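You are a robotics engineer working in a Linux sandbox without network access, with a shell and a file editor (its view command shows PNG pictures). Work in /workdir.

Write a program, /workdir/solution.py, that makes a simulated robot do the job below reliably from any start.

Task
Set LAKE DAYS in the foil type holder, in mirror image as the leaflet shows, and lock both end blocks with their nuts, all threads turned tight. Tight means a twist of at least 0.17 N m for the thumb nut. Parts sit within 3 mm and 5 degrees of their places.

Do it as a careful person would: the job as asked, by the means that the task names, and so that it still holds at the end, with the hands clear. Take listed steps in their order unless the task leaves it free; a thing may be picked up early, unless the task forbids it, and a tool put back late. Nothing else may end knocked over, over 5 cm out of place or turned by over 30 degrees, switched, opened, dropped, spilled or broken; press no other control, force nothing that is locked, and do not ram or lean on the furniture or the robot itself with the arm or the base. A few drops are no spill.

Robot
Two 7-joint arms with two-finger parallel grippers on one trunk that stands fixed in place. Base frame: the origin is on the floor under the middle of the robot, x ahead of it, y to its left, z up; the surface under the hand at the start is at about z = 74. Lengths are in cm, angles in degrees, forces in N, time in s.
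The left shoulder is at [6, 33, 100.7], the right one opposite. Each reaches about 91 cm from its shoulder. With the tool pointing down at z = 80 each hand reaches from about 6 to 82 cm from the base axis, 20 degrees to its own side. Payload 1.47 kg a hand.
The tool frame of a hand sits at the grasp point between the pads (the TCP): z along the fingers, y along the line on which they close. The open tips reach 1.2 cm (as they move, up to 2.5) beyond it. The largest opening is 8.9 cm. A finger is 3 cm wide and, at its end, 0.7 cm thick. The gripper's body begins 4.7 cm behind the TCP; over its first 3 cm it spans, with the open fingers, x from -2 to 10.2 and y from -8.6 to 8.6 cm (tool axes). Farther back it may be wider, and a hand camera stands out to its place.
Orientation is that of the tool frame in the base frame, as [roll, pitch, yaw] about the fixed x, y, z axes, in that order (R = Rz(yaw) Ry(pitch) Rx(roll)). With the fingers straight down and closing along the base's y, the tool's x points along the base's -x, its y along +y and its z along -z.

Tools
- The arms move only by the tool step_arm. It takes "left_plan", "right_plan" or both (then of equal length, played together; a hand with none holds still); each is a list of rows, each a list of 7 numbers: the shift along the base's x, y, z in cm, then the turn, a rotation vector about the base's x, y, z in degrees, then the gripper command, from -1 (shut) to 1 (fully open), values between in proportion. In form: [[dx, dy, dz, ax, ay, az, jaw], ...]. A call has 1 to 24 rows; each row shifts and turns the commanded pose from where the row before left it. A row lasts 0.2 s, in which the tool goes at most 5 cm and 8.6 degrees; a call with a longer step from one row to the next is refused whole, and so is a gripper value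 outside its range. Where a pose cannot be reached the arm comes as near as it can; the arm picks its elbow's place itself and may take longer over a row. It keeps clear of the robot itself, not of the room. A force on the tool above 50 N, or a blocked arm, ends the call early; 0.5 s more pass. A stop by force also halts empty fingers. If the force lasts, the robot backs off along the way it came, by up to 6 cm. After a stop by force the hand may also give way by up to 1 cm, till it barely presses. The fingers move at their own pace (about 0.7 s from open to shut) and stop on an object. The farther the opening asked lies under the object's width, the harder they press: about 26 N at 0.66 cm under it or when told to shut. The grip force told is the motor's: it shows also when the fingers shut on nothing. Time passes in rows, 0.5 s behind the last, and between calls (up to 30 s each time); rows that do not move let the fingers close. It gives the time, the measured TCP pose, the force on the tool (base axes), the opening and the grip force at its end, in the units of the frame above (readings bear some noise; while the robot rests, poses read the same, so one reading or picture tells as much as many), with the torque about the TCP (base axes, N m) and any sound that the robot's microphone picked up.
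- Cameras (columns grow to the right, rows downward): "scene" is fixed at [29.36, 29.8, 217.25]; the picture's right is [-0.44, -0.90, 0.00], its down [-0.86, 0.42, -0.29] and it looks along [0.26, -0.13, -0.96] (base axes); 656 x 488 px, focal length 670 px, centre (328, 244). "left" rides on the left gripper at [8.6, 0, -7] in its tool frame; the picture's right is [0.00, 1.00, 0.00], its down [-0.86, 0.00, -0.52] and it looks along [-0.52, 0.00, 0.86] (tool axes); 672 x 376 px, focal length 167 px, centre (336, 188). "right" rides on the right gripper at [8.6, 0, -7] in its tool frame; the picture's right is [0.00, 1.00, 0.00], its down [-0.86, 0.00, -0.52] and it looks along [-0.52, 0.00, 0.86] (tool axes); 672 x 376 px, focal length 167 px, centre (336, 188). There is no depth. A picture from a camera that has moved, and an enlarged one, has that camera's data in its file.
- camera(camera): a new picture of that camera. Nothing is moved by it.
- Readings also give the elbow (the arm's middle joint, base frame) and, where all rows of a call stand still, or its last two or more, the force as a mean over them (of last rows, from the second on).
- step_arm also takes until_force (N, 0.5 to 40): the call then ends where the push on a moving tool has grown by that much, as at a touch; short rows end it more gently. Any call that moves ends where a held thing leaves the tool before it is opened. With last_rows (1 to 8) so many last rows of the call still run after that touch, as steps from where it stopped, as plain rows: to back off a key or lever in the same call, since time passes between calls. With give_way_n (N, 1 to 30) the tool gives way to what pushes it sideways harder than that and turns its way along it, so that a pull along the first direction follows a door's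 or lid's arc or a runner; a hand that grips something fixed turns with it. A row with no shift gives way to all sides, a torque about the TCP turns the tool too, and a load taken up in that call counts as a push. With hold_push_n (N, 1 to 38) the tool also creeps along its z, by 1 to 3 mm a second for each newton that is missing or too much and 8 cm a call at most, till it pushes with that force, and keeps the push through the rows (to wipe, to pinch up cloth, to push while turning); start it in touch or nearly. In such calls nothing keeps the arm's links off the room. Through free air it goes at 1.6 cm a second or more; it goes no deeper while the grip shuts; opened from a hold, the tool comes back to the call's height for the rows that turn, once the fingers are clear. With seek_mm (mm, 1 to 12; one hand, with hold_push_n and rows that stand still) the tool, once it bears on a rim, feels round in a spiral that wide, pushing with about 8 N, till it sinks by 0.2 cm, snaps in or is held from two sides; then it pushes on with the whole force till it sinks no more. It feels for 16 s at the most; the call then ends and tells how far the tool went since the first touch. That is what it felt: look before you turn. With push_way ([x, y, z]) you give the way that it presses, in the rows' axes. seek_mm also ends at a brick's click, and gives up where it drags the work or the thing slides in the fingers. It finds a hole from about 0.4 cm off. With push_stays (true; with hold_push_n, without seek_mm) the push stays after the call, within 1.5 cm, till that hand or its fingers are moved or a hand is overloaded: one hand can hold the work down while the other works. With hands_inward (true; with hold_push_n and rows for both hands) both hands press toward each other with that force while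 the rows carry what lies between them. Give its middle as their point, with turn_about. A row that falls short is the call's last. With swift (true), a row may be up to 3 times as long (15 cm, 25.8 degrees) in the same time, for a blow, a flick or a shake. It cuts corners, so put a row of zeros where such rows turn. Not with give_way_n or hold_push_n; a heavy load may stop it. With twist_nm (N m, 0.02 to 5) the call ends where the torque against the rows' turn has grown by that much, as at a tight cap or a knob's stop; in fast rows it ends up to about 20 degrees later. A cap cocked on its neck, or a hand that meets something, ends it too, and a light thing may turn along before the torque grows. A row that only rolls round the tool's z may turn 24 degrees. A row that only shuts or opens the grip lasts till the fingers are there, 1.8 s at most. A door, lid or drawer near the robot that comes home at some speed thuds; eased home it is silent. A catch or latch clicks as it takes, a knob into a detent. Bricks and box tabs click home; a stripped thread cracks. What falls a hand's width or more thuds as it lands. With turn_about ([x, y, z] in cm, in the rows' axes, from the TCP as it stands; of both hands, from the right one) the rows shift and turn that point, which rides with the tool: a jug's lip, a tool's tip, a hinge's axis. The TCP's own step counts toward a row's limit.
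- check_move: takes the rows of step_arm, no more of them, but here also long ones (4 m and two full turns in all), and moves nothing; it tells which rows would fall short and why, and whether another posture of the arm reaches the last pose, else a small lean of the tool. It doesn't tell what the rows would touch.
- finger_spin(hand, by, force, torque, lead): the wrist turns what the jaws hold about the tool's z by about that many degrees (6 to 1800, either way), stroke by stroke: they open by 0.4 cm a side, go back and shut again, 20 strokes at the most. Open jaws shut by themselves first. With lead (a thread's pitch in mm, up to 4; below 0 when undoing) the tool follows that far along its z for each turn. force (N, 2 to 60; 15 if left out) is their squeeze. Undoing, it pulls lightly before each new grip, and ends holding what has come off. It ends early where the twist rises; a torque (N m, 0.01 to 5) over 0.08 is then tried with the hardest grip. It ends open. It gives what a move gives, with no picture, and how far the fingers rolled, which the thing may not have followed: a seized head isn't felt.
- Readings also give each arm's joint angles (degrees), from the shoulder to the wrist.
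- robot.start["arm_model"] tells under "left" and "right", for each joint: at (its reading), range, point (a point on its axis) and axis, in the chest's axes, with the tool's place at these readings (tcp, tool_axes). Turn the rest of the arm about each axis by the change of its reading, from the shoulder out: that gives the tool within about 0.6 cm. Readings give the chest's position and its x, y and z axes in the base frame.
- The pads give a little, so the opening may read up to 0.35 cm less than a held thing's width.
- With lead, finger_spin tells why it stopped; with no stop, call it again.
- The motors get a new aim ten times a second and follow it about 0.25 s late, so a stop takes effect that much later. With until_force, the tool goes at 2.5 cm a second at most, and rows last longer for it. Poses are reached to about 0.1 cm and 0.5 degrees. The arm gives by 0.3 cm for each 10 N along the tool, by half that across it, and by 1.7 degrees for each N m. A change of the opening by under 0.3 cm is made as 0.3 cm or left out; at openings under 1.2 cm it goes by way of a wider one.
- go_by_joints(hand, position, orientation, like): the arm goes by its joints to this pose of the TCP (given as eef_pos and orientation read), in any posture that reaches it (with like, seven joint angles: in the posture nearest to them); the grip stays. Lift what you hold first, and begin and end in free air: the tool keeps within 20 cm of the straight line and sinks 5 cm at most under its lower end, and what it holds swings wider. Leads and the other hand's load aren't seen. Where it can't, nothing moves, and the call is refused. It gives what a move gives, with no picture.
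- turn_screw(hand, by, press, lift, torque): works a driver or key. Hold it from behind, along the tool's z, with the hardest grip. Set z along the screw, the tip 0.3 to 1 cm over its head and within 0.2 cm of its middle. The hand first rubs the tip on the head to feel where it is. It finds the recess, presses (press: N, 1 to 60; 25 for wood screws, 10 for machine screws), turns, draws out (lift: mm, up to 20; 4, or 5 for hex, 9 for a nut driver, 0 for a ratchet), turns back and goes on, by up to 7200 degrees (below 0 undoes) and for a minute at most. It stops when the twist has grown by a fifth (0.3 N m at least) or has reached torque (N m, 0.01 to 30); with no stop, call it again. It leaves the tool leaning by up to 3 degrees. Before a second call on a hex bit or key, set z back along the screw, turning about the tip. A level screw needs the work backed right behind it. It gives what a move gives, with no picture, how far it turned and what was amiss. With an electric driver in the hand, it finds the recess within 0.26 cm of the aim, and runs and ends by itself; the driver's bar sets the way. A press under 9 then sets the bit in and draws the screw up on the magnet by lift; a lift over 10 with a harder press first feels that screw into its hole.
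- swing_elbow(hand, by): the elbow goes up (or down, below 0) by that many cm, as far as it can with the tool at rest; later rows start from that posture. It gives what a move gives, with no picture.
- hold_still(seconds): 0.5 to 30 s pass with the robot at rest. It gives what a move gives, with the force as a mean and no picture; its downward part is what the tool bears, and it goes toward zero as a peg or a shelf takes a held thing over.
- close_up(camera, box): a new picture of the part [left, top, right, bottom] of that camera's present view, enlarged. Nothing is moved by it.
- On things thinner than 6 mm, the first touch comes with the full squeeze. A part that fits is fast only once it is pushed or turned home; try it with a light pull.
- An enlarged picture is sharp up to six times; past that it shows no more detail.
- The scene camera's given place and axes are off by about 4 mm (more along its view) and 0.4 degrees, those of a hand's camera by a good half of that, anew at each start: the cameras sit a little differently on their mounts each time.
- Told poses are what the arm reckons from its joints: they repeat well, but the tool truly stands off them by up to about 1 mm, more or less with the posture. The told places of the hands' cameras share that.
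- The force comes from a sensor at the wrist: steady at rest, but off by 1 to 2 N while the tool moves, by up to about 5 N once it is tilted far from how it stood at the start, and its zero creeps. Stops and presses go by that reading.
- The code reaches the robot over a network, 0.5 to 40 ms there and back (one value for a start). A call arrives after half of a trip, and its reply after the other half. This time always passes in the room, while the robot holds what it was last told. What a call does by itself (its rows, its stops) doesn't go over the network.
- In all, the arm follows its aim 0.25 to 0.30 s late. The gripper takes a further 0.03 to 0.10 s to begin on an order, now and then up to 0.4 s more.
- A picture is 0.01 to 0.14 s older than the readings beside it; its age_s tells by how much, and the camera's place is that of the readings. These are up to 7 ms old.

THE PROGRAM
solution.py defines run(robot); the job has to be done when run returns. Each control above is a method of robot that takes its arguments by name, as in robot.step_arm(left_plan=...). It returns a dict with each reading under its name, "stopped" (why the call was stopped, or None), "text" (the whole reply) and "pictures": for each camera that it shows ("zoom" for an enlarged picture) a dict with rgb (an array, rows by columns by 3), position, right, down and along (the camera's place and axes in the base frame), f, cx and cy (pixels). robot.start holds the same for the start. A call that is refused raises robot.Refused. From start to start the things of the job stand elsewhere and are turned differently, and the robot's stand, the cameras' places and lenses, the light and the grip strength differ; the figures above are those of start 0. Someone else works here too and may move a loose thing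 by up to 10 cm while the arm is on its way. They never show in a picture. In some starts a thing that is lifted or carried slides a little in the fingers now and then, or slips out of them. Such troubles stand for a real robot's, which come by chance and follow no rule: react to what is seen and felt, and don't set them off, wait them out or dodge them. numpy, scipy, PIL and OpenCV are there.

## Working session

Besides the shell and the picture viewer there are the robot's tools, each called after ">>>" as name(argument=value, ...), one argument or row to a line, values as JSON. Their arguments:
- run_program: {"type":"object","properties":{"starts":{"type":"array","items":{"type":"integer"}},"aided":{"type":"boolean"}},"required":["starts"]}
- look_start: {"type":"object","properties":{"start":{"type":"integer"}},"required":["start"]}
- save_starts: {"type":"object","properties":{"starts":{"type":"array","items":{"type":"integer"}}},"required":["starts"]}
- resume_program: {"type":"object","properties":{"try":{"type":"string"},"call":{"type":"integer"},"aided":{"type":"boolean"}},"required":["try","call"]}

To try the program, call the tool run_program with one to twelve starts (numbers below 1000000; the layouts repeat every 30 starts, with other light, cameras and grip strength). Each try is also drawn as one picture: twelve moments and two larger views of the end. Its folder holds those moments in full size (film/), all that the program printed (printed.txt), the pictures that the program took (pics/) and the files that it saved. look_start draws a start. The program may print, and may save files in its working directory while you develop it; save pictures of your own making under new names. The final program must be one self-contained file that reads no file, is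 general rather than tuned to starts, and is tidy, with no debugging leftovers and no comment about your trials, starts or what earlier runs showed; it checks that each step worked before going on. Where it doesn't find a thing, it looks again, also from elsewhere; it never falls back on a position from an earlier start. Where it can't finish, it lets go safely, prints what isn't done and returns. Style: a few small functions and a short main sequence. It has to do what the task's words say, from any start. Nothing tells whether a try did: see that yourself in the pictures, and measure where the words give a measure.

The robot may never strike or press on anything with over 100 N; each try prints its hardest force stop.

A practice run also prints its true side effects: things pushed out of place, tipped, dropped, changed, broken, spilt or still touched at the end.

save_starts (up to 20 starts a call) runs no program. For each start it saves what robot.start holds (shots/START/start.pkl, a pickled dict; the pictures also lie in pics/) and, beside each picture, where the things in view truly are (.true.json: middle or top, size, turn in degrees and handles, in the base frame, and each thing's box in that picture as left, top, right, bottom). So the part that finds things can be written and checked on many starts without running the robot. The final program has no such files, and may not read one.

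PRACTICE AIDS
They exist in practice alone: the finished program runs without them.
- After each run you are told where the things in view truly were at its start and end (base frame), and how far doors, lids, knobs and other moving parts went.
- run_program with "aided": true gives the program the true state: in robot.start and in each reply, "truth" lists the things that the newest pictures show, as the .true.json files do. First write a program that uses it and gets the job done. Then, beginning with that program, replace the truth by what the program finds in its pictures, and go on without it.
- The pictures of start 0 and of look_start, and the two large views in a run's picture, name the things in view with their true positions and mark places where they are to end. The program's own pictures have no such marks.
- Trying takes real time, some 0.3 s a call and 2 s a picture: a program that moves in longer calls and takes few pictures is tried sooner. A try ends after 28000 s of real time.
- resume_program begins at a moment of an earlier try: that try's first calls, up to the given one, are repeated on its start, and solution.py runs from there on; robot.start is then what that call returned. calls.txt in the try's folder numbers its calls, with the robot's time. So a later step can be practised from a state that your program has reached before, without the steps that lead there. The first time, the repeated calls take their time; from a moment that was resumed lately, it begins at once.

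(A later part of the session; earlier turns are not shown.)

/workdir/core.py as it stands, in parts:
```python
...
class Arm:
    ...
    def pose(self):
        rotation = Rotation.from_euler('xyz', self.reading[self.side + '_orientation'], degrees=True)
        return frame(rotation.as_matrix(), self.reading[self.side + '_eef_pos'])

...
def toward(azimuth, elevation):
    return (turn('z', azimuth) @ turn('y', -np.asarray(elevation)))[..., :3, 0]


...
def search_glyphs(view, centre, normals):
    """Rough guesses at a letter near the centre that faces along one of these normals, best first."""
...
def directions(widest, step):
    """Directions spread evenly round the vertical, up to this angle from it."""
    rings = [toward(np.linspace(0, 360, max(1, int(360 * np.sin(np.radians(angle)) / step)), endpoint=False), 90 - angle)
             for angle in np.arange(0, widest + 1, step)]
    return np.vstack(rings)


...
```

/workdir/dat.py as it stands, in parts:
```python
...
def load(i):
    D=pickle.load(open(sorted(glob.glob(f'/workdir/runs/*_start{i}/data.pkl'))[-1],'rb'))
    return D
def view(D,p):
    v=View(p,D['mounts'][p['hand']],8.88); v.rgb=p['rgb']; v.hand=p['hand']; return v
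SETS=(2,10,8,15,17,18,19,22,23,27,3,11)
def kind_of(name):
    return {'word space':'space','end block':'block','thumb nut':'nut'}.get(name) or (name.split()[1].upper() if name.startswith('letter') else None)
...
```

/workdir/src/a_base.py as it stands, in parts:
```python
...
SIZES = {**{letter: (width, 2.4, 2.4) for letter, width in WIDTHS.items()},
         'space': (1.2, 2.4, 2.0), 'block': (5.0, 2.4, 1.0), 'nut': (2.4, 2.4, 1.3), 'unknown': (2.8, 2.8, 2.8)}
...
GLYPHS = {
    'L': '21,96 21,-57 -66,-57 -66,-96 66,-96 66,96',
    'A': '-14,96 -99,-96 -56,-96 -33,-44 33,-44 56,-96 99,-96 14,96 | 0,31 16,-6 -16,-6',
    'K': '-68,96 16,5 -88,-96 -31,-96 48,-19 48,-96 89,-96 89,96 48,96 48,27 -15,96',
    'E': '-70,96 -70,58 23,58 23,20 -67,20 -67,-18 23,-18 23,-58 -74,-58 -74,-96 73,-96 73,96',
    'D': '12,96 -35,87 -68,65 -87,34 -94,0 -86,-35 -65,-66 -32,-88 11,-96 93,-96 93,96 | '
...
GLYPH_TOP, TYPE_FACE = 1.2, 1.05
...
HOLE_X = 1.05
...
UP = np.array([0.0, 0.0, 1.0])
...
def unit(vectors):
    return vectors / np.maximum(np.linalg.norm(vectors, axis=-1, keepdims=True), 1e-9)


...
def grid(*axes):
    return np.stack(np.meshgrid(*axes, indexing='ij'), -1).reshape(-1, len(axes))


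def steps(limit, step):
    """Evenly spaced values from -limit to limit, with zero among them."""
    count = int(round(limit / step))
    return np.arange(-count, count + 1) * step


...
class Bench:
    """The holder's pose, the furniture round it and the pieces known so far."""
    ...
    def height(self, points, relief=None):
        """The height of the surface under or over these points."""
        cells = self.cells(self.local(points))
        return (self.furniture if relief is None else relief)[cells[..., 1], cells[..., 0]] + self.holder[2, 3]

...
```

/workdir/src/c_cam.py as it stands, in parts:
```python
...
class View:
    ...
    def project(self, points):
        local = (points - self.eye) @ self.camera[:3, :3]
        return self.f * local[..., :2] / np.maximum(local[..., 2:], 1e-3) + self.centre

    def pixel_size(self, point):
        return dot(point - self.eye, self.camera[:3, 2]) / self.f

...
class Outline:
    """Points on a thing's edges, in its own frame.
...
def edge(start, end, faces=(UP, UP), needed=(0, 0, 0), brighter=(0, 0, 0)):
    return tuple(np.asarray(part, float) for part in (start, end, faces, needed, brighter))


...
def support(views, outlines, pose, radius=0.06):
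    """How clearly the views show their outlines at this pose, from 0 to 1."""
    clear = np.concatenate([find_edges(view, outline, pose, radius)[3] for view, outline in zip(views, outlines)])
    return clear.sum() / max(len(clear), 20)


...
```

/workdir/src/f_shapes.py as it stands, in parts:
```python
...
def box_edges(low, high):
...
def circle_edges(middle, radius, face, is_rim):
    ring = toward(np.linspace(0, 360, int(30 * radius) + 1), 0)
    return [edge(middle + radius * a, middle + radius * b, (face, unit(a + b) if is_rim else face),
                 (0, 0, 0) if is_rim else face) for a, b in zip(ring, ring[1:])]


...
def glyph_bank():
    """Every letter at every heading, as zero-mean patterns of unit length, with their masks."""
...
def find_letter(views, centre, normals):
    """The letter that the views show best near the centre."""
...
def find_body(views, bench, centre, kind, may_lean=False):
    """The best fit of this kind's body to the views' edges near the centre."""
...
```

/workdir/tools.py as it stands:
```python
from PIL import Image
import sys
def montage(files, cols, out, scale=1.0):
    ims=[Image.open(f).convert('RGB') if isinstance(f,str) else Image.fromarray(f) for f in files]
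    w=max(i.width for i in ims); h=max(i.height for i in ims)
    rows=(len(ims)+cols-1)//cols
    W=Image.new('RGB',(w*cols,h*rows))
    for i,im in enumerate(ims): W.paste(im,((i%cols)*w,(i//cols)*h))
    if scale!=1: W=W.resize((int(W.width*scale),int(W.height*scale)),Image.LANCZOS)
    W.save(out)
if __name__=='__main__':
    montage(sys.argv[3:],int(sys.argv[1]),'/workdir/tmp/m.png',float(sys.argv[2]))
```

```bash
cd /workdir && cat src/e_blobs.py src/f_shapes.py; cat dat.py; cat tmp/main_data.py; cat mk.sh
```

```text
# ---------------------------------------------------------------- finding loose things

def unlike_its_line(tint, axis):
    """How far each cell's tint is from recurring three times, 3 to 8 cm away along this axis."""
    pad = [(0, 0)] * 3
    pad[axis] = (40, 40)
    padded, cells = np.pad(tint, pad, constant_values=np.nan), np.arange(tint.shape[axis]) + 40
    apart = [np.linalg.norm(padded.take(cells + side * step, axis) - tint, axis=-1)
             for side in (1, -1) for step in range(15, 41, 5)]
    return np.sort(apart, axis=0)[2]


def strangeness(view, points):
    """How unlike the plain bench and its straight edges each of a grid of points looks; nan where it isn't seen."""
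    result = np.full(points.shape[:2], np.nan, np.float32)
    shown = view.frames(points) & (unit(view.eye - points)[..., 2] > 0.62)
    if shown.any():
        part = np.ix_(shown.any(1), shown.any(0))
        plain = cv2.morphologyEx(view.sample(view.project(points[part])), cv2.MORPH_OPEN, np.ones((3, 3), np.uint8))
        red, green, blue = np.moveaxis(np.log(plain + 12), -1, 0)
        tint = np.dstack([1.5 * (red - green), blue - green, 0.3 * green])
        tint[~shown[part]] = np.nan
        unlike = np.fmin(unlike_its_line(tint, 0), unlike_its_line(tint, 1))
        result[part] = np.clip((unlike - 0.07) / 0.1, 0, 1)
    return result


def find_blobs(views, bench):
    """The middles of the things that stand out in all the views that show their place, clearest first."""
    cell = 0.2
    xs, ys = steps(TABLE[1] - 1, cell), np.arange(TABLE[2] + 1, 30, cell)
    local = grid(xs, ys, [0]).reshape(len(xs), len(ys), 3)
    points = bench.world(local)
    points[..., 2] = np.minimum(bench.height(points), bench.holder[2, 3]) + 0.8
    maps = np.array([strangeness(view, points) for view in views])
    seen = np.isfinite(maps).sum(0)
    hull = np.exp(np.nansum(np.log(maps + 0.4), 0) / np.maximum(seen, 1)) - 0.4
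    leaflet = (-LEAFLET_HALF_WIDTH - 1, LEAFLET_HALF_WIDTH + 1, LEAFLET_FOOT - 1.5, 50, 0)
    hull[(seen == 0) | inside(leaflet, local) | inside(HOLDER[-1], local, 0.5)] = 0
    hull = hull.astype(np.float32)
    smooth = cv2.GaussianBlur(hull, (0, 0), 0.6 / cell)
    blobs = []
    while smooth.max() > 0.3:
        peak = np.unravel_index(smooth.argmax(), smooth.shape)
        apart = np.linalg.norm(local - local[peak], axis=-1)
        weights = hull * (apart < 1.9)
        middle = np.tensordot(weights, points, 2) / weights.sum()
        blobs.append((np.r_[middle[:2], bench.height(middle) + 1.1], smooth[peak]))
        smooth[apart < 2.4] = 0
    return blobs


# ---------------------------------------------------------------- telling the pieces apart

def glyph_loops(letter):
    return [np.array([point.split(',') for point in loop.split()], float) / 100 for loop in GLYPHS[letter].split('|')]


def glyph_edges(letter):
    edges = []
    for number, loop in enumerate(glyph_loops(letter)):
        way = np.sign(cv2.contourArea(loop.astype(np.float32), oriented=True)) * (-1 if number else 1)
        for start, end in zip(loop, np.roll(loop, -1, 0)):
            inward = way * np.cross(UP, unit(np.r_[end - start, 0]))
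            edges.append(edge(np.r_[start, GLYPH_TOP], np.r_[end, GLYPH_TOP], (UP, UP), UP, inward))
            edges.append(edge(np.r_[start, TYPE_FACE], np.r_[end, TYPE_FACE], (-inward, -inward), UP, inward))
    return edges


def box_edges(low, high):
    edges = []
    for (i, j, k), a, b in product(((0, 1, 2), (1, 2, 0), (2, 0, 1)), (-1, 1), (-1, 1)):
        ends = np.array([low, high], float)
        ends[:, j], ends[:, k] = (low, high)[a > 0][j], (low, high)[b > 0][k]
        edges.append(edge(*ends, (a * np.eye(3)[j], b * np.eye(3)[k])))
    return edges


def circle_edges(middle, radius, face, is_rim):
    ring = toward(np.linspace(0, 360, int(30 * radius) + 1), 0)
    return [edge(middle + radius * a, middle + radius * b, (face, unit(a + b) if is_rim else face),
                 (0, 0, 0) if is_rim else face) for a, b in zip(ring, ring[1:])]


def body_edges(kind):
    half = np.array(SIZES[kind]) / 2
    if kind == 'nut':
        return [e for face in (UP, -UP) for radius in (1.2, 0.41)
                for e in circle_edges(half * face, radius, face, radius > 1)]
    edges = box_edges(-half, np.r_[half[:2], TYPE_FACE] if kind in GLYPHS else half)
    if kind == 'block':
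        edges += [e for face in (UP, -UP) for e in circle_edges(half * face + (HOLE_X, 0, 0), 0.47, face, False)]
    return edges


def piece_edges(kind):
    return body_edges(kind) + (glyph_edges(kind) if kind in GLYPHS else [])


@lru_cache(maxsize=None)
def piece_outline(kind):
    return Outline(piece_edges(kind))


@lru_cache(maxsize=None)
def glyph_picture(letter, blur):
    picture = np.zeros((401, 401), np.uint8)
    cv2.fillPoly(picture, [np.rint(loop * 100 + 200).astype(np.int32) for loop in glyph_loops(letter)], 255)
    return cv2.GaussianBlur(picture.astype(np.float32) / 255, (0, 0), blur * 100)


def face_pattern(letter, points, blur):
    """The brightness that the type's face has at these points of it, and which of them lie on it."""
    cells = np.clip(np.rint(points * 100).astype(int) + 200, 0, 400)
    on_face = (abs(points[..., :2]) < np.array(SIZES[letter][:2]) / 2 - 0.07).all(-1)
    return glyph_picture(letter, blur)[cells[..., 1], cells[..., 0]], on_face


@lru_cache(maxsize=None)
def glyph_bank():
    """Every letter at every heading, as zero-mean patterns of unit length, with their masks."""
    labels = list(product(GLYPHS, range(0, 360, 12)))
    points = grid(steps(1.35, 0.15), steps(1.35, 0.15), [0])
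    patterns, masks = map(np.array, zip(*[face_pattern(letter, points @ turn('z', angle)[:3, :3], 0.1)
                                          for letter, angle in labels]))
    patterns = unit((patterns - (patterns * masks).sum(1, keepdims=True) / masks.sum(1, keepdims=True)) * masks)
    return labels, patterns.T.astype(np.float32), masks.T.astype(np.float32)


def search_glyphs(view, centre, normals):
    """Rough guesses at a letter near the centre that faces along one of these normals, best first."""
    labels, patterns, masks = glyph_bank()
    across = steps(2.7, 0.075)
    guesses = []
    for normal in normals[normals @ unit(view.eye - centre) > 0.33]:
        plane = frame(tipped_to(normal)[:3, :3], centre + GLYPH_TOP * normal)
        patch = view.sample(view.project(apply(plane, grid(across, across, [0]))))[:, :2].mean(1)
        patch = cv2.GaussianBlur(patch.reshape(len(across), -1), (0, 0), 1.0)[::2, ::2]
        windows = np.lib.stride_tricks.sliding_window_view(patch - patch.mean(), (19, 19)).reshape(-1, 19 * 19)
        spread = (windows * windows) @ masks - (windows @ masks) ** 2 / masks.sum(0)
        fits = windows @ patterns / np.sqrt(spread.clip(0) + 16 * masks.sum(0))
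        for label in np.argsort(-fits.max(0))[:2]:
            x, y = grid(steps(1.35, 0.15), steps(1.35, 0.15))[fits[:, label].argmax()]
            letter, angle = labels[label]
            guesses.append(Piece(letter, plane @ shift(x, y, -GLYPH_TOP) @ turn('z', angle), fits[:, label].max()))
    return sorted(guesses, key=lambda guess: -guess.score)


def glyph_match(views, letter, pose):
    """How well the views that face it show this letter at this pose, as a correlation."""
    points = grid(steps(1.2, 0.05), steps(1.2, 0.05), [GLYPH_TOP])
    total = weights = 0.0
    for view in views:
        sight = unit(view.eye - pose[:3, 3]) @ pose[:3, :3]
        if sight[2] > 0.3:
            pattern, on_face = face_pattern(letter, points, 0.04)
            wall = face_pattern(letter, points - (GLYPH_TOP - TYPE_FACE) * sight / sight[2], 0.04)[0]
            world = apply(pose, points)
            shown = on_face & view.shows(world)
            if shown.sum() > 0.6 * on_face.sum():
                pair = np.array([np.maximum(pattern, 0.5 * wall)[shown], view.sample(view.project(world[shown]))[:, :2].mean(1)])
                weight = (sight[2] / view.pixel_size(pose[:3, 3])) ** 2
                total, weights = total + weight * np.prod(unit(pair - pair.mean(1, keepdims=True)), 0).sum(), weights + weight
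    return total / weights if weights else 0.0


def refine(views, kind, pose, freedom, radii=(0.3, 0.2, 0.12, 0.07), axes=np.eye(4)):
    """The piece fitted to the views from this pose on, scored by its letter or else by its edges."""
    outlines = [piece_outline(kind)] * len(views)
    pose = track(views, outlines, pose, freedom, radii, axes)
    if kind not in GLYPHS:
        return Piece(kind, pose, support(views, outlines, pose))
    poses = [pose]
    if kind == 'S':
        poses.append(track(views, outlines, pose @ turn('z', 180), freedom, radii[-2:], axes))
    return max((Piece(kind, pose, glyph_match(views, kind, pose)) for pose in poses), key=lambda piece: piece.score)


LOOSE = (0.4, 0.4, 0.4, 12, 12, 12)


def find_letter(views, centre, normals):
    """The letter that the views show best near the centre."""
    guesses = [(guess, view) for view in views for guess in search_glyphs(view, centre, normals)[:3]]
    best = Piece('unknown', frame(origin=centre))
    for guess, view in sorted(guesses, key=lambda pair: -pair[0].score)[:4]:
        outlines = [piece_outline(guess.kind)] * len(views)
        pose = track([view], outlines, guess.pose, LOOSE, (0.25, 0.15, 0.1))
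        pose = search_edges(views, outlines, [pose], steps(1.5, 0.1)[:, None] * unit(view.eye - pose[:3, 3]), 0.08)[0]
        best = max(best, refine(views, guess.kind, pose, LOOSE), key=lambda piece: piece.score)
        if guess.score < 0.5 or best.score > 0.93:
            break
    return best


def directions(widest, step):
    """Directions spread evenly round the vertical, up to this angle from it."""
    rings = [toward(np.linspace(0, 360, max(1, int(360 * np.sin(np.radians(angle)) / step)), endpoint=False), 90 - angle)
             for angle in np.arange(0, widest + 1, step)]
    return np.vstack(rings)


def lying_ways(kind, may_lean):
    """The orientations in which a piece may be met, up to its body's symmetry."""
    if kind == 'nut':
        return tipped_to(directions(90, 15))
    faces = np.array([np.eye(4), turn('x', 90)] + ([] if kind == 'block' else [turn('y', 90)]))
    flat = (turn('z', np.arange(0, 360 if kind == 'block' else 180, 15))[:, None] @ faces).reshape(-1, 4, 4)
    return (tipped_to(directions(40 if may_lean else 0, 20))[:, None] @ flat).reshape(-1, 4, 4)


def find_body(views, bench, centre, kind, may_lean=False):
    """The best fit of this kind's body to the views' edges near the centre."""
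    floor = bench.height(centre + grid((-1, 1), (-1, 1), [0]))
    heights = np.arange(floor.min() + 0.6, floor.max() + 1.5, 0.25) - centre[2]
    reach = 1.4 if kind == 'block' else 0.8
    outlines = [Outline(body_edges(kind), spacing=0.3)] * len(views)
    starts = search_edges(views, outlines, moved(lying_ways(kind, may_lean), centre),
                          grid(steps(reach, 0.2), steps(reach, 0.2), heights), 0.13)
    outlines = [Outline(body_edges(kind))] * len(views)
    poses = [track(views, outlines, start, LOOSE) for start in starts[:3]]
    return max((Piece(kind, pose, support(views, outlines, pose)) for pose in poses), key=lambda piece: piece.score)


def settled(piece, bench, views):
    """The piece, laid exactly flat if it nearly is."""
    axis = abs(piece.pose[2, :3]).argmax()
    up = piece.pose[:3, axis] * np.sign(piece.pose[2, axis])
    if up[2] < np.cos(np.radians(6)) or (piece.kind == 'nut' and axis != 2):
        return piece
    pose = frame((inv(tipped_to(up)) @ piece.pose)[:3, :3], piece.place)
    return Piece(piece.kind, track(views, [piece_outline(piece.kind)] * len(views), pose, (0.2, 0.2, 0.2, 0, 0, 5), (0.12, 0.07)),
                 piece.score)


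import sys; sys.path.insert(0,'/workdir')
from core import *
import pickle,glob,time
from tools import montage
np.set_printoptions(suppress=True,precision=2,linewidth=200)
def load(i):
    D=pickle.load(open(sorted(glob.glob(f'/workdir/runs/*_start{i}/data.pkl'))[-1],'rb'))
    return D
def view(D,p):
    v=View(p,D['mounts'][p['hand']],8.88); v.rgb=p['rgb']; v.hand=p['hand']; return v
SETS=(2,10,8,15,17,18,19,22,23,27,3,11)
def kind_of(name):
    return {'word space':'space','end block':'block','thumb nut':'nut'}.get(name) or (name.split()[1].upper() if name.startswith('letter') else None)
def rectify(v,pose,half,res,img=None):
    g=np.arange(-half,half+1e-6,res); X,Y=np.meshgrid(g,-g)
    P=apply(pose,np.c_[X.ravel(),Y.ravel(),0*X.ravel()]).reshape(len(g),len(g),3)
    return v.sample(v.project(P),img)
import pickle, time


class Spy:
    def __init__(self, robot):
        self._r = robot; self.start = robot.start; self.log = []; self.truth = {}; self.tag = None; self.t = {}
        self.note(robot.start)
    def note(self, r):
        for t in r.get('truth') or []:
            self.truth[(t['name'], tuple(t['centre']))] = t
    def __getattr__(self, name):
        f = getattr(self._r, name)
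        if not callable(f) or name == 'Refused': return f
        def call(**kw):
            t = time.time(); r = f(**kw); self.t[name] = self.t.get(name, 0) + time.time() - t
            self.note(r)
            if name == 'close_up':
                self.log.append(dict(r['pictures']['zoom'], hand=kw['camera'], tag=self.tag))
            return r
        return call


def run(robot):
    np.set_printoptions(suppress=True, precision=2, linewidth=200)
    t0 = time.time()
    robot = Spy(robot)
    P = robot.start['pictures']
    arms = [Arm(robot, s) for s in ('left', 'right')]
    rough, fit = locate_holder([View(P['scene'])] + [View(P[a.side], np.eye(4), a.gap) for a in arms])
    bench = Bench(rough)
    track_log = []
    for arm in arms:
        def wrap(arm=arm, orig=arm.travel):
            def travel(bench, goal, *a, **k):
                ok = orig(bench, goal, *a, **k)
                track_log.append((arm.side, ok, goal, arm.pose, arm.reading[arm.side + '_joint angles'], arm.reading['stopped'], arm.reading['clock'], arm.reading['text']))
                if not ok: print('travel failed', arm.side, goal[:3, 3], arm.pose[:3, 3], arm.reading['stopped'])
                return ok
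            return travel
        arm.travel = wrap()
    park(arms[1], bench)
    done = set()
    for arm in arms:
        robot.tag = 'finger'
        calibrate(arm, bench)
        robot.tag = 'survey'
        views = survey(arm, bench)
        arm.holder, clear = fit_holder(views, rough)
        print(arm.side, arm.mount_error[:3, 3], rotvec_between(np.eye(4), arm.mount_error), arm.holder[:3, 3], round(heading(arm.holder), 2), round(clear, 2))
        things = [t for t in robot.truth.values() if t['name'] != 'type holder' and (t['centre'][1] > rough[1, 3]) == (arm.side == 'left')]
        for t in things:
            key = (t['name'], tuple(t['centre']))
            robot.tag = key
            p = np.array(t['centre'])
            if t['tilt'] or t['name'] == 'word space':
                for way in [UP] + [toward(az, 45) for az in (0, 90, 180, 270)]:
                    if look_at(arm, bench, p, way) is None: print('no view', key, way)
            elif ALL or t['name'] in ('thumb nut',):
                for way in [UP, toward(np.random.uniform(-90, 90), 50)]:
                    if look_at(arm, bench, p, way, 3.0 if t['name'] != 'end block' else 4) is None: print('no view', key, way)
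        park(arm, bench)
    pickle.dump(dict(log=robot.log, truth=list(robot.truth.values()), mounts={a.side: a.mount_error for a in arms}, holders={a.side: a.holder for a in arms}, track=track_log), open('data.pkl', 'wb'))
    print('sim', arms[1].reading['clock'], 'real', round(time.time() - t0), len(robot.log), {k: round(v) for k, v in robot.t.items()})
ALL = True
#!/bin/bash
# usage: mk.sh [test main]  -> solution.py
cd /workdir; cat src/[a-y]_*.py ${1:-src/z_main.py} > solution.py
cat src/[a-y]_*.py > core.py
```

```bash
cd /workdir && cat tmp/t_id2.py; cat tmp/t_id1.py; cat tools.py; cat tmp/t_nutv.py
```

```text
from dat import *
import sys
rng=np.random.default_rng(0)
def err(p,t):
    tilt=np.degrees(np.arccos(np.clip(p.pose[2,2],-1,1))); tt=t['tilt']
    if len(p.kind)>1: tilt=min(tilt,180-tilt); tt=min(tt,180-tt)
    return f"{(p.place-t['centre']).round(2)} dt{tilt-tt:.0f}"
for i in SETS[int(sys.argv[1])::2]:
    D=load(i); b=Bench(D['holders']['right'])
    for t in D['truth']:
        k=kind_of(t['name'])
        if not k or (len(k)==1 and t['tilt']<30): continue
        V=[view(D,p) for p in D['log'] if p['tag']==(t['name'],tuple(t['centre']))]
        if len(V)<2: continue
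        c=np.array(t['centre'])+np.r_[rng.uniform(-.5,.5,2),0]; c[2]=b.height(c)+1.1
        t0=time.time(); r={kk:find_body(V[:2],b,c,kk) for kk in ('nut','space','block','L','A')}; t1=time.time()
        p=find_letter(V,c,directions(100,20)); r['glyph']=p; t2=time.time()
        print(i,k,t['tilt'],' '.join(f'{a[:2]}{q.score:.2f}' for a,q in r.items()),p.kind,err(r.get(k) if len(k)>1 else p,t),'%.0f %.0fs'%(t1-t0,t2-t1),flush=True)
from dat import *
def err(p,t):
    tilt=np.degrees(np.arccos(np.clip(p.pose[2,2],-1,1))); yaw=np.degrees(np.arctan2(p.pose[1,0],p.pose[0,0]))
    return np.r_[p.place-t['centre'],tilt-t['tilt'],(yaw-t['yaw']+180)%360-180]
E=[];S=[];O=[]
for i in SETS:
    D=load(i); b=Bench(D['holders']['right']); V=[view(D,p) for p in D['log'] if p['tag']=='survey']; t0=time.time(); out=[]
    T=[t for t in D['truth'] if kind_of(t['name'])]
    for c,s in find_blobs(V,b):
        t=min(T,key=lambda t:np.linalg.norm(c-t['centre'])); k=kind_of(t['name'])
        if np.linalg.norm(c-t['centre'])>2: k='none'
        vs=sorted([v for v in V if v.frames(c+corners((2.5,2.5,2))).all()],key=lambda v:-unit(v.eye-c)[2])[:3]
        if not vs: continue
        p=find_letter(vs,c,UP[None])
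        if len(k)==1 and not t['tilt']:
            e=err(p,t); S.append(p.score)
            if p.kind!=k or p.score<.88 or abs(e[3:]).max()>5: out.append(f'{k}->{p.kind} {p.score:.2f} {e.round(1)} n{len(vs)}')
            else: E.append(e)
        else:
            O.append(p.score)
            if p.score>.7: out.append(f"({k}/{t['tilt']})->{p.kind} {p.score:.2f} {err(p,t).round(1)}")
    print(i,'%.0fs'%(time.time()-t0),out)
print(np.mean(E,0),np.std(E,0),np.abs(E).max(0),np.percentile(S,[0,5,50]))
from PIL import Image
import sys
def montage(files, cols, out, scale=1.0):
    ims=[Image.open(f).convert('RGB') if isinstance(f,str) else Image.fromarray(f) for f in files]
    w=max(i.width for i in ims); h=max(i.height for i in ims)
    rows=(len(ims)+cols-1)//cols
    W=Image.new('RGB',(w*cols,h*rows))
    for i,im in enumerate(ims): W.paste(im,((i%cols)*w,(i//cols)*h))
    if scale!=1: W=W.resize((int(W.width*scale),int(W.height*scale)),Image.LANCZOS)
    W.save(out)
if __name__=='__main__':
    montage(sys.argv[3:],int(sys.argv[1]),'/workdir/tmp/m.png',float(sys.argv[2]))
from dat import *
ims=[]
for i in (10,8,18,22,27,11,3):
    D=load(i); b=Bench(D['holders']['right']); V=[view(D,p) for p in D['log'] if p['tag']=='survey']
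    for t in D['truth']:
        if t['name']=='thumb nut':
            c=np.array(t['centre']); vs=sorted([v for v in V if v.frames(c[None])[0]],key=lambda v:-unit(v.eye-c)[2])[:4]
            row=[rectify(v,shift(*c)@turn('z',-90)@shift(z=.65),3,0.04,v.rgb.astype(np.float32)).astype(np.uint8) for v in vs]
            ims+=row+[row[0]*0]*(4-len(row))
montage(ims,8,'tmp/m.png')
```

View /workdir/start0/pics/000_scene.png

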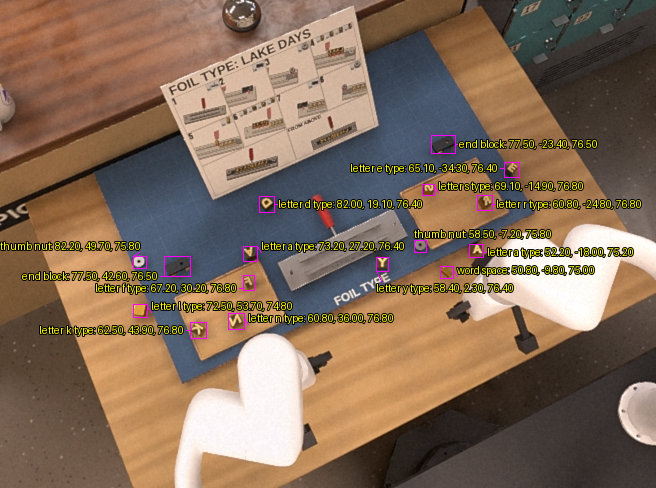

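```bash
cd /workdir && cat > tmp/t_ly.py <<'E'
from dat import *
ims=[]
n=0
for i in SETS:
    D=load(i)
    for t in D['truth']:
        k=kind_of(t['name'])
        if not k or len(k)>1 or t['tilt']<60: continue
        V=[view(D,p) for p in D['log'] if p['tag']==(t['name'],tuple(t['centre']))]
        if not V: continue
        c=np.array(t['centre']); row=[]
        for v in V:
            px=v.project(c[None])[0]; s=2.6/v.pixel_size(c)
            M=np.array([[100/s,0,100-px[0]*100/s],[0,100/s,100-px[1]*100/s]])
            row.append(cv2.warpAffine(v.rgb,M,(200,200)))
        print(i,k,t['tilt'],t['yaw'],t['centre'],len(V))
        ims+=row+[row[0]*0]*(5-len(row))
montage(ims[:30],5,'tmp/m.png'); montage(ims[30:],5,'tmp/m1.png')
E
python3 tmp/t_ly.py
```

```text
2 A 90 -93.0 [67.7, 39.5, 75.1] 5
10 A 90 169.0 [46.6, -13.0, 75.1] 5
17 S 90 -95.0 [50.5, -16.7, 75.2] 5
18 E 90 110.0 [46.4, -29.7, 75.2] 5
18 A 90 91.0 [46.3, 34.8, 75.1] 5
19 A 90 55.0 [46.4, 25.2, 75.2] 5
27 S 90 154.0 [73.8, -30.9, 76.1] 5
3 A 90 47.0 [46.5, -35.1, 75.1] 5
3 K 90 -179.0 [72.9, 39.7, 75.2] 5
11 L 90 -87.0 [51.8, 28.1, 75.2] 5
11 A 90 -7.0 [51.4, 10.8, 75.1] 5
11 D 90 174.0 [71.2, 44.1, 75.1] 5
```

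View /workdir/tmp/m.png

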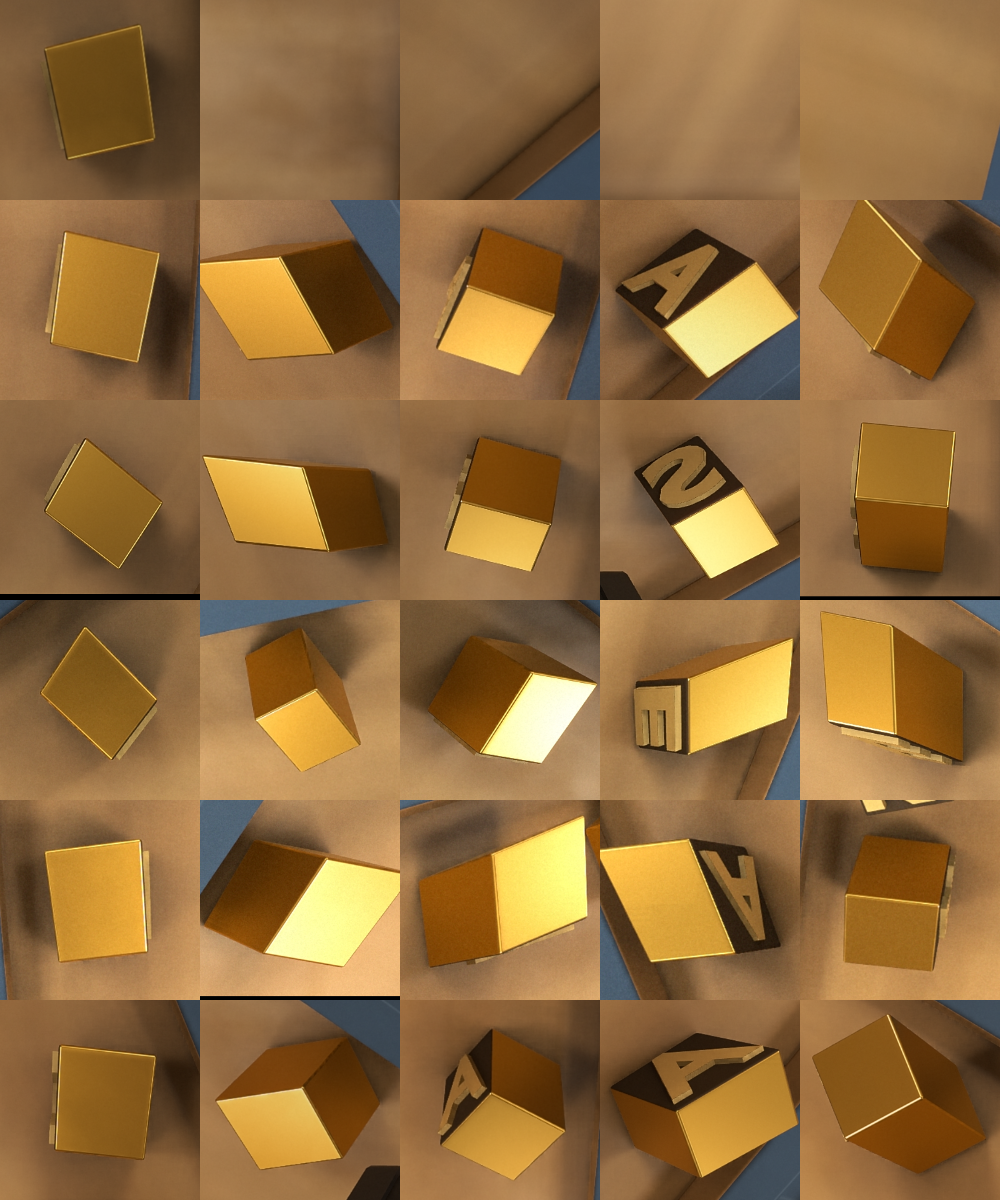

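View /workdir/tmp/m1.png

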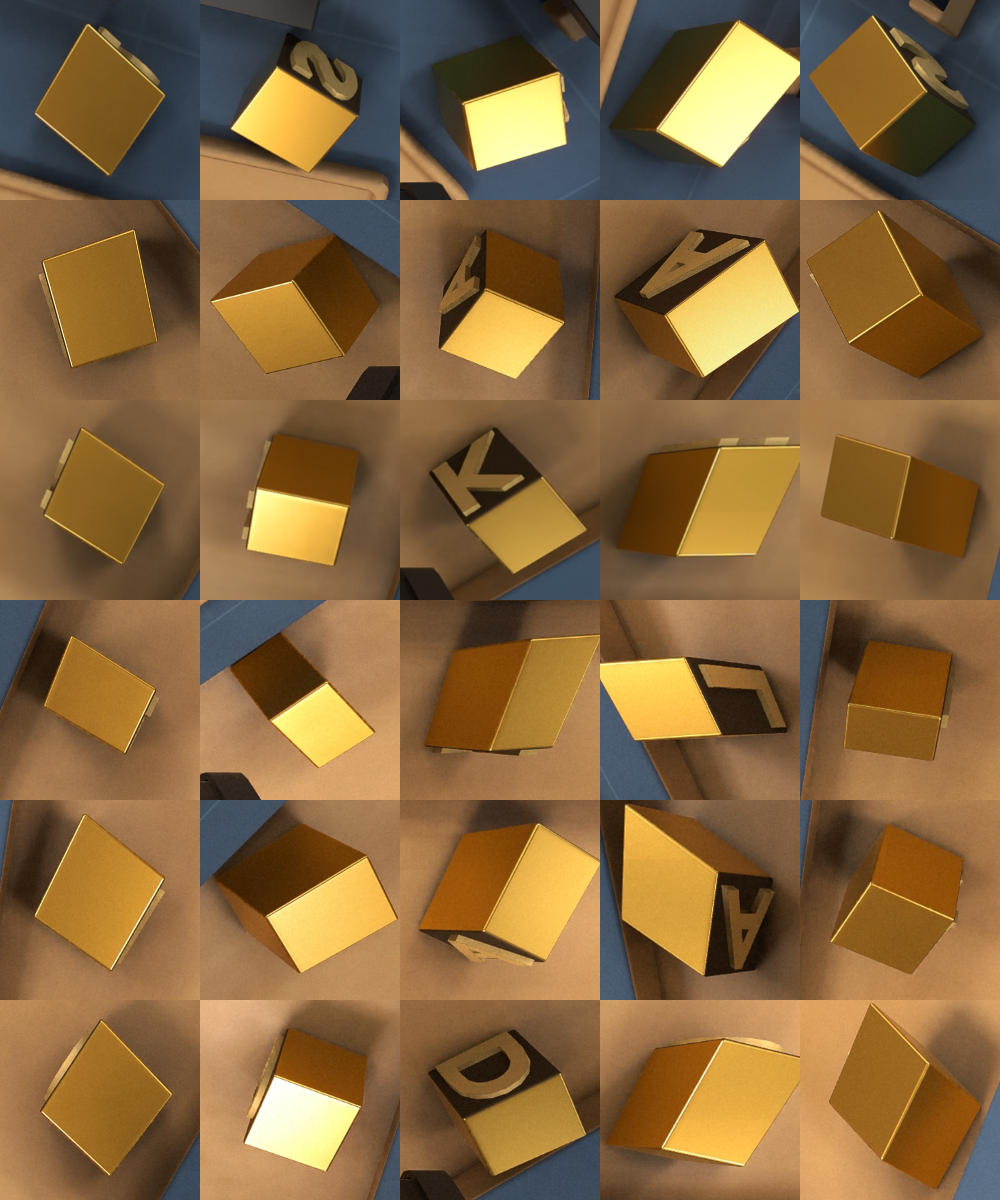

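```bash
cd /workdir && ./mk.sh tmp/main_data.py && cat > tmp/t_ly2.py <<'E'
from dat import *
for i in SETS[1:]:
    D=load(i); b=Bench(D['holders']['right'])
    for t in D['truth']:
        k=kind_of(t['name'])
        if not k or len(k)>1 or t['tilt']<60: continue
        V=[view(D,p) for p in D['log'] if p['tag']==(t['name'],tuple(t['centre']))]
        if not V: continue
        c=np.array(t['centre'])
        out=[]
        for v in V:
            g=search_glyphs(v,c,directions(100,20))
            gk=[q for q in g if q.kind==k][0:1]
            out.append(f'{g[0].kind}{g[0].score:.2f}/'+(f'{gk[0].score:.2f}' if gk else '-'))
        print(i,k,out)
E
python3 tmp/t_ly2.py
```

```text
10 A ['L0.86/-', 'L0.83/-', 'L0.82/-', 'A0.84/0.84', 'L0.82/-']
17 S ['L0.84/-', 'L0.82/-', 'L0.78/-', 'L0.81/-', 'L0.76/-']
18 E ['L0.80/-', 'L0.82/-', 'L0.79/-', 'R0.79/-', 'L0.82/-']
18 A ['L0.85/0.74', 'L0.83/-', 'L0.77/-', 'L0.84/-', 'L0.88/-']
19 A ['L0.77/0.71', 'L0.81/-', 'L0.78/-', 'L0.79/0.74', 'L0.79/-']
27 S ['L0.76/-', 'L0.79/0.72', 'L0.82/-', 'L0.79/-', 'L0.84/-']
3 A ['L0.82/-', 'L0.83/-', 'L0.77/-', 'L0.80/0.79', 'L0.78/-']
3 K ['L0.79/-', 'L0.79/-', 'L0.81/0.80', 'L0.79/-', 'L0.82/-']
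11 L ['L0.81/0.81', 'L0.86/0.86', 'L0.79/0.79', 'L0.83/0.83', 'L0.80/0.80']
11 A ['L0.82/-', 'L0.80/-', 'L0.78/-', 'L0.84/0.74', 'L0.81/-']
11 D ['L0.81/-', 'L0.78/-', 'L0.85/0.83', 'L0.82/-', 'L0.85/-']
```

```bash
cd /workdir && cat > tmp/t_ly3.py <<'E'
from dat import *
ims=[]
for i in SETS:
    D=load(i)
    for t in D['truth']:
        k=kind_of(t['name'])
        if k!='nut' or not t['tilt']: continue
        V=[view(D,p) for p in D['log'] if p['tag']==(t['name'],tuple(t['centre']))]
        if not V: continue
        c=np.array(t['centre']); row=[]
        for v in V:
            px=v.project(c[None])[0]; s=2.4/v.pixel_size(c)
            M=np.array([[125/s,0,125-px[0]*125/s],[0,125/s,125-px[1]*125/s]])
            row.append(cv2.warpAffine(v.rgb,M,(250,250)))
        print(i,k,t,len(V))
        ims+=row+[row[0]*0]*(5-len(row))
montage(ims[:30],5,'tmp/m.png')
E
python3 tmp/t_ly3.py
```

```text
2 nut {'name': 'thumb nut', 'centre': [48.2, -32.5, 75.3], 'size': [2.4, 2.3, 1.3], 'yaw': -91.0, 'tilt': 45, 'foot_top_z': [74.0, 76.6]} 5
10 nut {'name': 'thumb nut', 'centre': [47.2, 14.5, 75.1], 'size': [2.4, 2.3, 1.3], 'yaw': -90.0, 'tilt': 90, 'foot_top_z': [73.5, 76.8]} 5
8 nut {'name': 'thumb nut', 'centre': [48.2, -15.7, 75.3], 'size': [2.4, 2.3, 1.3], 'yaw': 32.0, 'tilt': 45, 'foot_top_z': [73.7, 76.8]} 5
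18 nut {'name': 'thumb nut', 'centre': [59.5, 47.5, 75.2], 'size': [2.4, 2.3, 1.3], 'yaw': 166.0, 'tilt': 37, 'foot_top_z': [73.9, 76.6]} 5
```

View /workdir/tmp/m.png

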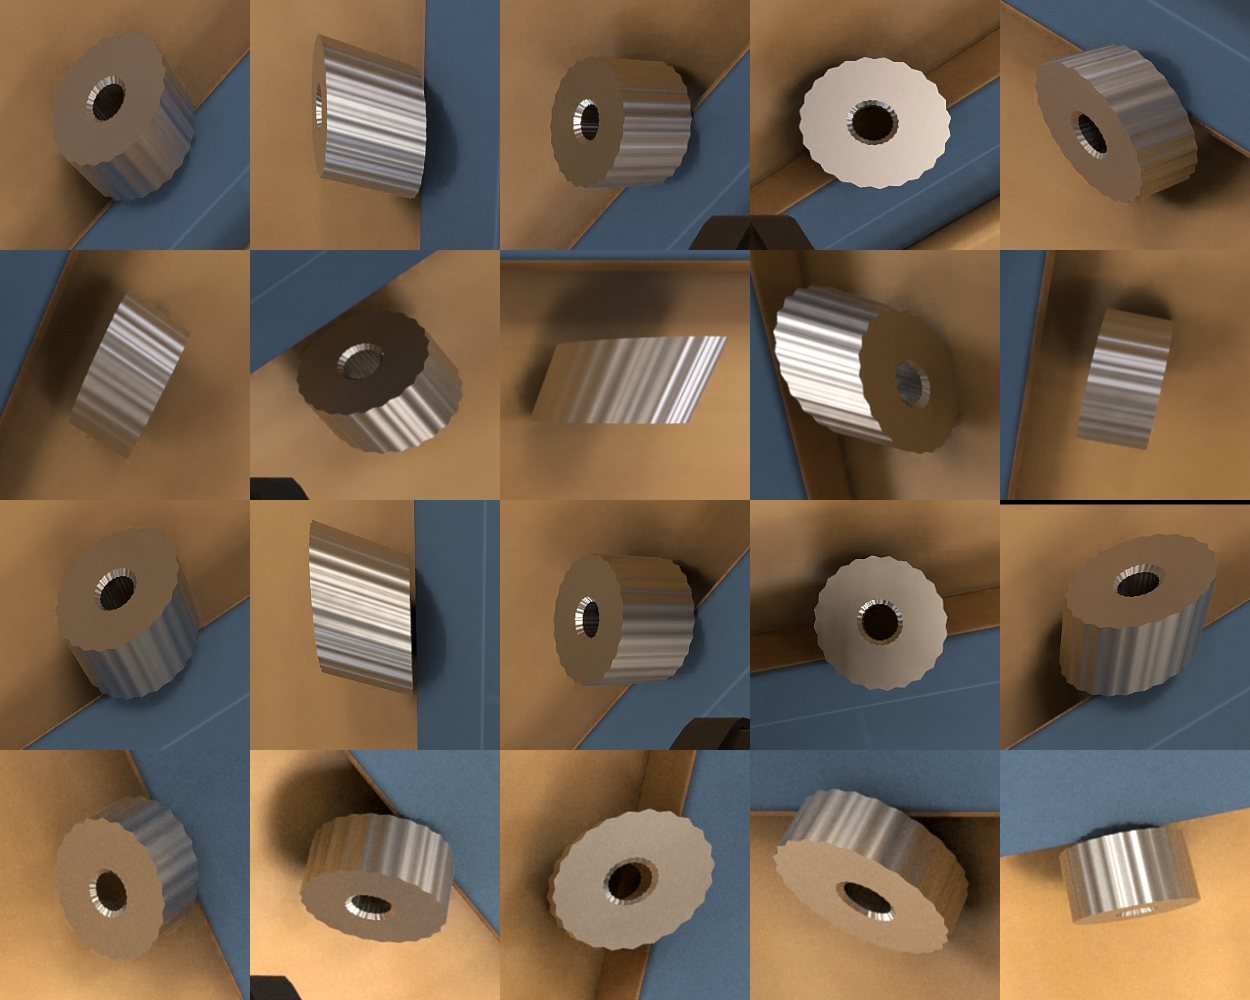

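```bash
cd /workdir && python3 - <<'E'
import re
s=open('src/f_shapes.py').read()
s=s.replace('''def circle_edges(middle, radius, face, is_rim):
    ring = toward(np.linspace(0, 360, int(30 * radius) + 1), 0)
    return [edge(middle + radius * a, middle + radius * b, (face, unit(a + b) if is_rim else face),
                 (0, 0, 0) if is_rim else face) for a, b in zip(ring, ring[1:])]


def body_edges(kind):
    half = np.array(SIZES[kind]) / 2
    if kind == 'nut':
        return [e for face in (UP, -UP) for radius in (1.2, 0.41)
                for e in circle_edges(half * face, radius, face, radius > 1)]
    edges = box_edges(-half, np.r_[half[:2], TYPE_FACE] if kind in GLYPHS else half)
    if kind == 'block':
        edges += [e for face in (UP, -UP) for e in circle_edges(half * face + (HOLE_X, 0, 0), 0.47, face, False)]
    return edges
''','''def ring(count):
    """The sides of a polygon round the unit circle: their starts, ends and outward normals."""
    points = toward(np.linspace(0, 360, count + 1), 0)
    return zip(points, points[1:], unit(points[:-1] + points[1:]))


def hole_edges(middle, face, radius, is_dark):
    return [edge(middle + radius * a, middle + radius * b, (face, face), face, out * is_dark) for a, b, out in ring(16)]


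def knurl_edges():
    return [edge(1.2 * out - 0.5 * UP, 1.2 * out + 0.5 * UP, (out, out), out) for _, _, out in ring(16)]


def body_edges(kind):
    half = np.array(SIZES[kind]) / 2
    edges = [] if kind == 'nut' else box_edges(-half, np.r_[half[:2], TYPE_FACE] if kind in GLYPHS else half)
    for face in (UP, -UP):
        if kind == 'block':
            edges += hole_edges(half * face + (HOLE_X, 0, 0), face, 0.47, False)
        if kind == 'nut':
            edges += [edge(half * face + 1.2 * a, half * face + 1.2 * b, (face, out)) for a, b, out in ring(36)]
            edges += hole_edges(half * face, face, 0.41, False) + hole_edges((half - 0.08) * face, face, 0.3, True)
    return edges
''')
s=s.replace('''def search_glyphs(view, centre, normals):
    """Rough guesses at a letter near the centre that faces along one of these normals, best first."""
    labels, patterns, masks = glyph_bank()
    across = steps(2.7, 0.075)
''','''def search_glyphs(view, centre, normals, reach):
    """Rough guesses at a letter within reach of the centre that faces along one of these normals, best first."""
    labels, patterns, masks = glyph_bank()
    across = steps(1.35 + reach, 0.075)
''')
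s=s.replace("x, y = grid(steps(1.35, 0.15), steps(1.35, 0.15))[fits","x, y = grid(steps(reach, 0.15), steps(reach, 0.15))[fits")
s=s.replace('''def find_letter(views, centre, normals):
    """The letter that the views show best near the centre."""
    guesses = [(guess, view) for view in views for guess in search_glyphs(view, centre, normals)[:3]]''','''def find_letter(views, centre, normals=UP[None], reach=1.35):
    """The letter that the views show best near the centre."""
    guesses = [(guess, view) for view in views for guess in search_glyphs(view, centre, normals, reach)[:3]]''')
s=s.replace('''    outlines = [Outline(body_edges(kind), spacing=0.3)] * len(views)
    starts''','''    outlines = [Outline(body_edges(kind) + (knurl_edges() if kind == 'nut' else []), spacing=0.3)] * len(views)
    starts''')
open('src/f_shapes.py','w').write(s)
E
./mk.sh tmp/main_data.py
cat > tmp/t_id2.py <<'E'
from dat import *
import sys
rng=np.random.default_rng(0)
def err(p,t):
    tilt=np.degrees(np.arccos(np.clip(p.pose[2,2],-1,1))); tt=t['tilt']
    if len(p.kind)>1: tilt=min(tilt,180-tilt); tt=min(tt,180-tt)
    return f"{(p.place-t['centre']).round(2)} dt{tilt-tt:.0f}"
for i in SETS[int(sys.argv[1])::2]:
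    D=load(i); b=Bench(D['holders']['right'])
    for t in D['truth']:
        k=kind_of(t['name'])
        if not k or t['tilt']<30: continue
        V=[view(D,p) for p in D['log'] if p['tag']==(t['name'],tuple(t['centre']))]
        if len(V)<2: continue
        c=np.array(t['centre'])+np.r_[rng.uniform(-.5,.5,2),0]; c[2]=b.height(c)+1.1
        for W in ([V[0],V[1],V[3]],V):
            t0=time.time(); r={kk:find_body(W,b,c,kk) for kk in ('nut','space','L','K')}; t1=time.time()
            body=max(r['L'],r['K'],key=lambda q:q.score)
            p=find_letter(W,body.place,np.vstack([body.pose[:3,:3].T,-body.pose[:3,:3].T]),0.45); r['glyph']=p; t2=time.time()
            print(i,k,t['tilt'],len(W),' '.join(f'{a[:2]}{q.score:.2f}' for a,q in r.items()),p.kind,'sup %.2f'%support(W,[Outline(body_edges(p.kind))]*len(W),p.pose),err(r.get(k) if len(k)>1 else p,t),'%.0f %.0fs'%(t1-t0,t2-t1),flush=True)
E
(python3 tmp/t_id2.py 0 > tmp/o0 2>&1 & python3 tmp/t_id2.py 1 > tmp/o1 2>&1; wait); cat tmp/o0 tmp/o1
```

```text
2 A 90 3 nu0.19 sp0.24 L0.27 K0.26 gl0.58 L sup 0.18 [ 0.08 -0.33  0.37] dt2 2 1s
2 A 90 5 nu0.14 sp0.19 L0.20 K0.19 gl0.36 L sup 0.16 [ 0.02 -0.7  -0.78] dt-87 3 1s
2 nut 45 3 nu0.76 sp0.39 L0.37 K0.40 gl0.57 F sup 0.33 [-0.1  -0.01  0.03] dt1 3 1s
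2 nut 45 5 nu0.74 sp0.38 L0.36 K0.33 gl0.67 L sup 0.34 [-0.09  0.03  0.04] dt0 5 1s
8 nut 45 3 nu0.76 sp0.43 L0.37 K0.39 gl0.44 L sup 0.27 [-0.1   0.11  0.07] dt1 3 1s
8 nut 45 5 nu0.74 sp0.39 L0.33 K0.34 gl0.68 L sup 0.33 [-0.08  0.12  0.05] dt1 5 1s
17 space 90 3 nu0.43 sp0.74 L0.63 K0.52 gl0.56 L sup 0.30 [ 0.07 -0.02  0.04] dt-0 2 1s
17 space 90 5 nu0.35 sp0.77 L0.56 K0.47 gl0.54 L sup 0.25 [ 0.07 -0.01  0.02] dt-0 3 1s
17 S 90 3 nu0.49 sp0.56 L0.63 K0.64 gl0.87 S sup 0.83 [ 0.08 -0.05  0.04] dt-0 2 1s
17 S 90 5 nu0.38 sp0.51 L0.65 K0.63 gl0.86 S sup 0.77 [ 0.06 -0.05  0.05] dt-0 3 1s
19 space 180 3 nu0.40 sp0.81 L0.60 K0.57 gl0.58 L sup 0.30 [-0.09  0.03  0.02] dt2 2 1s
19 space 180 5 nu0.42 sp0.80 L0.57 K0.57 gl0.61 L sup 0.32 [-0.04  0.02  0.03] dt0 3 1s
19 A 90 3 nu0.32 sp0.51 L0.62 K0.67 gl0.81 A sup 0.79 [-0.03 -0.05  0.01] dt0 2 1s
19 A 90 5 nu0.27 sp0.48 L0.60 K0.64 gl0.79 A sup 0.79 [-0.01 -0.05 -0.01] dt-0 3 1s
3 A 90 3 nu0.38 sp0.58 L0.76 K0.69 gl0.87 A sup 0.82 [-0.08 -0.02  0.04] dt-0 2 1s
3 A 90 5 nu0.34 sp0.55 L0.74 K0.67 gl0.84 A sup 0.80 [-0.07 -0.02  0.06] dt0 3 1s
3 K 90 3 nu0.48 sp0.59 L0.67 K0.81 gl0.49 R sup 0.20 [ 0.14 -0.69 -0.01] dt-83 2 1s
3 K 90 5 nu0.35 sp0.59 L0.62 K0.80 gl0.86 K sup 0.80 [ 0.06  0.02 -0.05] dt-0 3 1s
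10 A 90 3 nu0.40 sp0.61 L0.77 K0.76 gl0.91 A sup 0.80 [-0.02 -0.    0.01] dt-0 2 1s
10 A 90 5 nu0.39 sp0.54 L0.73 K0.75 gl0.91 A sup 0.77 [-0.02  0.01  0.01] dt-0 3 1s
10 nut 90 3 nu0.66 sp0.44 L0.42 K0.38 gl0.34 F sup 0.40 [-0.06  0.02  0.06] dt-1 2 1s
10 nut 90 5 nu0.66 sp0.42 L0.42 K0.39 gl0.35 L sup 0.26 [-0.06  0.02  0.06] dt-1 3 1s
18 E 90 3 nu0.42 sp0.50 L0.74 K0.63 gl0.21 R sup 0.36 [0.26 0.35 0.56] dt-85 2 1s
18 E 90 5 nu0.38 sp0.51 L0.76 K0.63 gl0.50 R sup 0.28 [0.61 0.44 0.15] dt-82 3 1s
18 A 90 3 nu0.38 sp0.69 L0.79 K0.80 gl0.94 A sup 0.84 [-0.03  0.06  0.01] dt0 2 0s
18 A 90 5 nu0.42 sp0.62 L0.76 K0.76 gl0.94 A sup 0.82 [-0.03  0.06 -0.  ] dt-0 3 0s
18 nut 37 3 nu0.72 sp0.46 L0.44 K0.42 gl0.68 L sup 0.34 [-0.07  0.03  0.03] dt-0 2 1s
18 nut 37 5 nu0.74 sp0.41 L0.38 K0.36 gl0.12 L sup 0.37 [-0.08  0.03  0.03] dt-0 3 1s
22 K 38 3 nu0.46 sp0.47 L0.44 K0.46 gl0.94 K sup 0.69 [-0.03 -0.04 -0.02] dt-4 2 0s
22 K 38 5 nu0.37 sp0.41 L0.43 K0.38 gl0.69 L sup 0.36 [ 0.51  0.05 -0.1 ] dt50 3 1s
27 S 90 3 nu0.30 sp0.58 L0.74 K0.74 gl0.81 S sup 0.78 [ 0.   -0.01  0.01] dt-1 2 1s
27 S 90 5 nu0.29 sp0.53 L0.72 K0.72 gl0.81 S sup 0.76 [-0.01 -0.    0.02] dt-0 3 1s
11 L 90 3 nu0.53 sp0.56 L0.83 K0.62 gl0.93 L sup 0.84 [-0.03  0.01 -0.06] dt-0 2 1s
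11 L 90 5 nu0.40 sp0.55 L0.81 K0.63 gl0.92 L sup 0.80 [-0.03  0.01 -0.06] dt-0 3 1s
11 A 90 3 nu0.36 sp0.59 L0.76 K0.79 gl0.88 A sup 0.81 [-0.03 -0.02 -0.04] dt-0 2 1s
11 A 90 5 nu0.37 sp0.56 L0.72 K0.76 gl0.88 A sup 0.78 [-0.02 -0.02 -0.03] dt-0 3 1s
11 D 90 3 nu0.48 sp0.59 L0.77 K0.81 gl0.08 R sup 0.42 [-0.09 -0.   -0.24] dt-74 2 1s
11 D 90 5 nu0.42 sp0.60 L0.76 K0.81 gl0.86 D sup 0.81 [ 0.03 -0.07 -0.07] dt-1 3 1s
```

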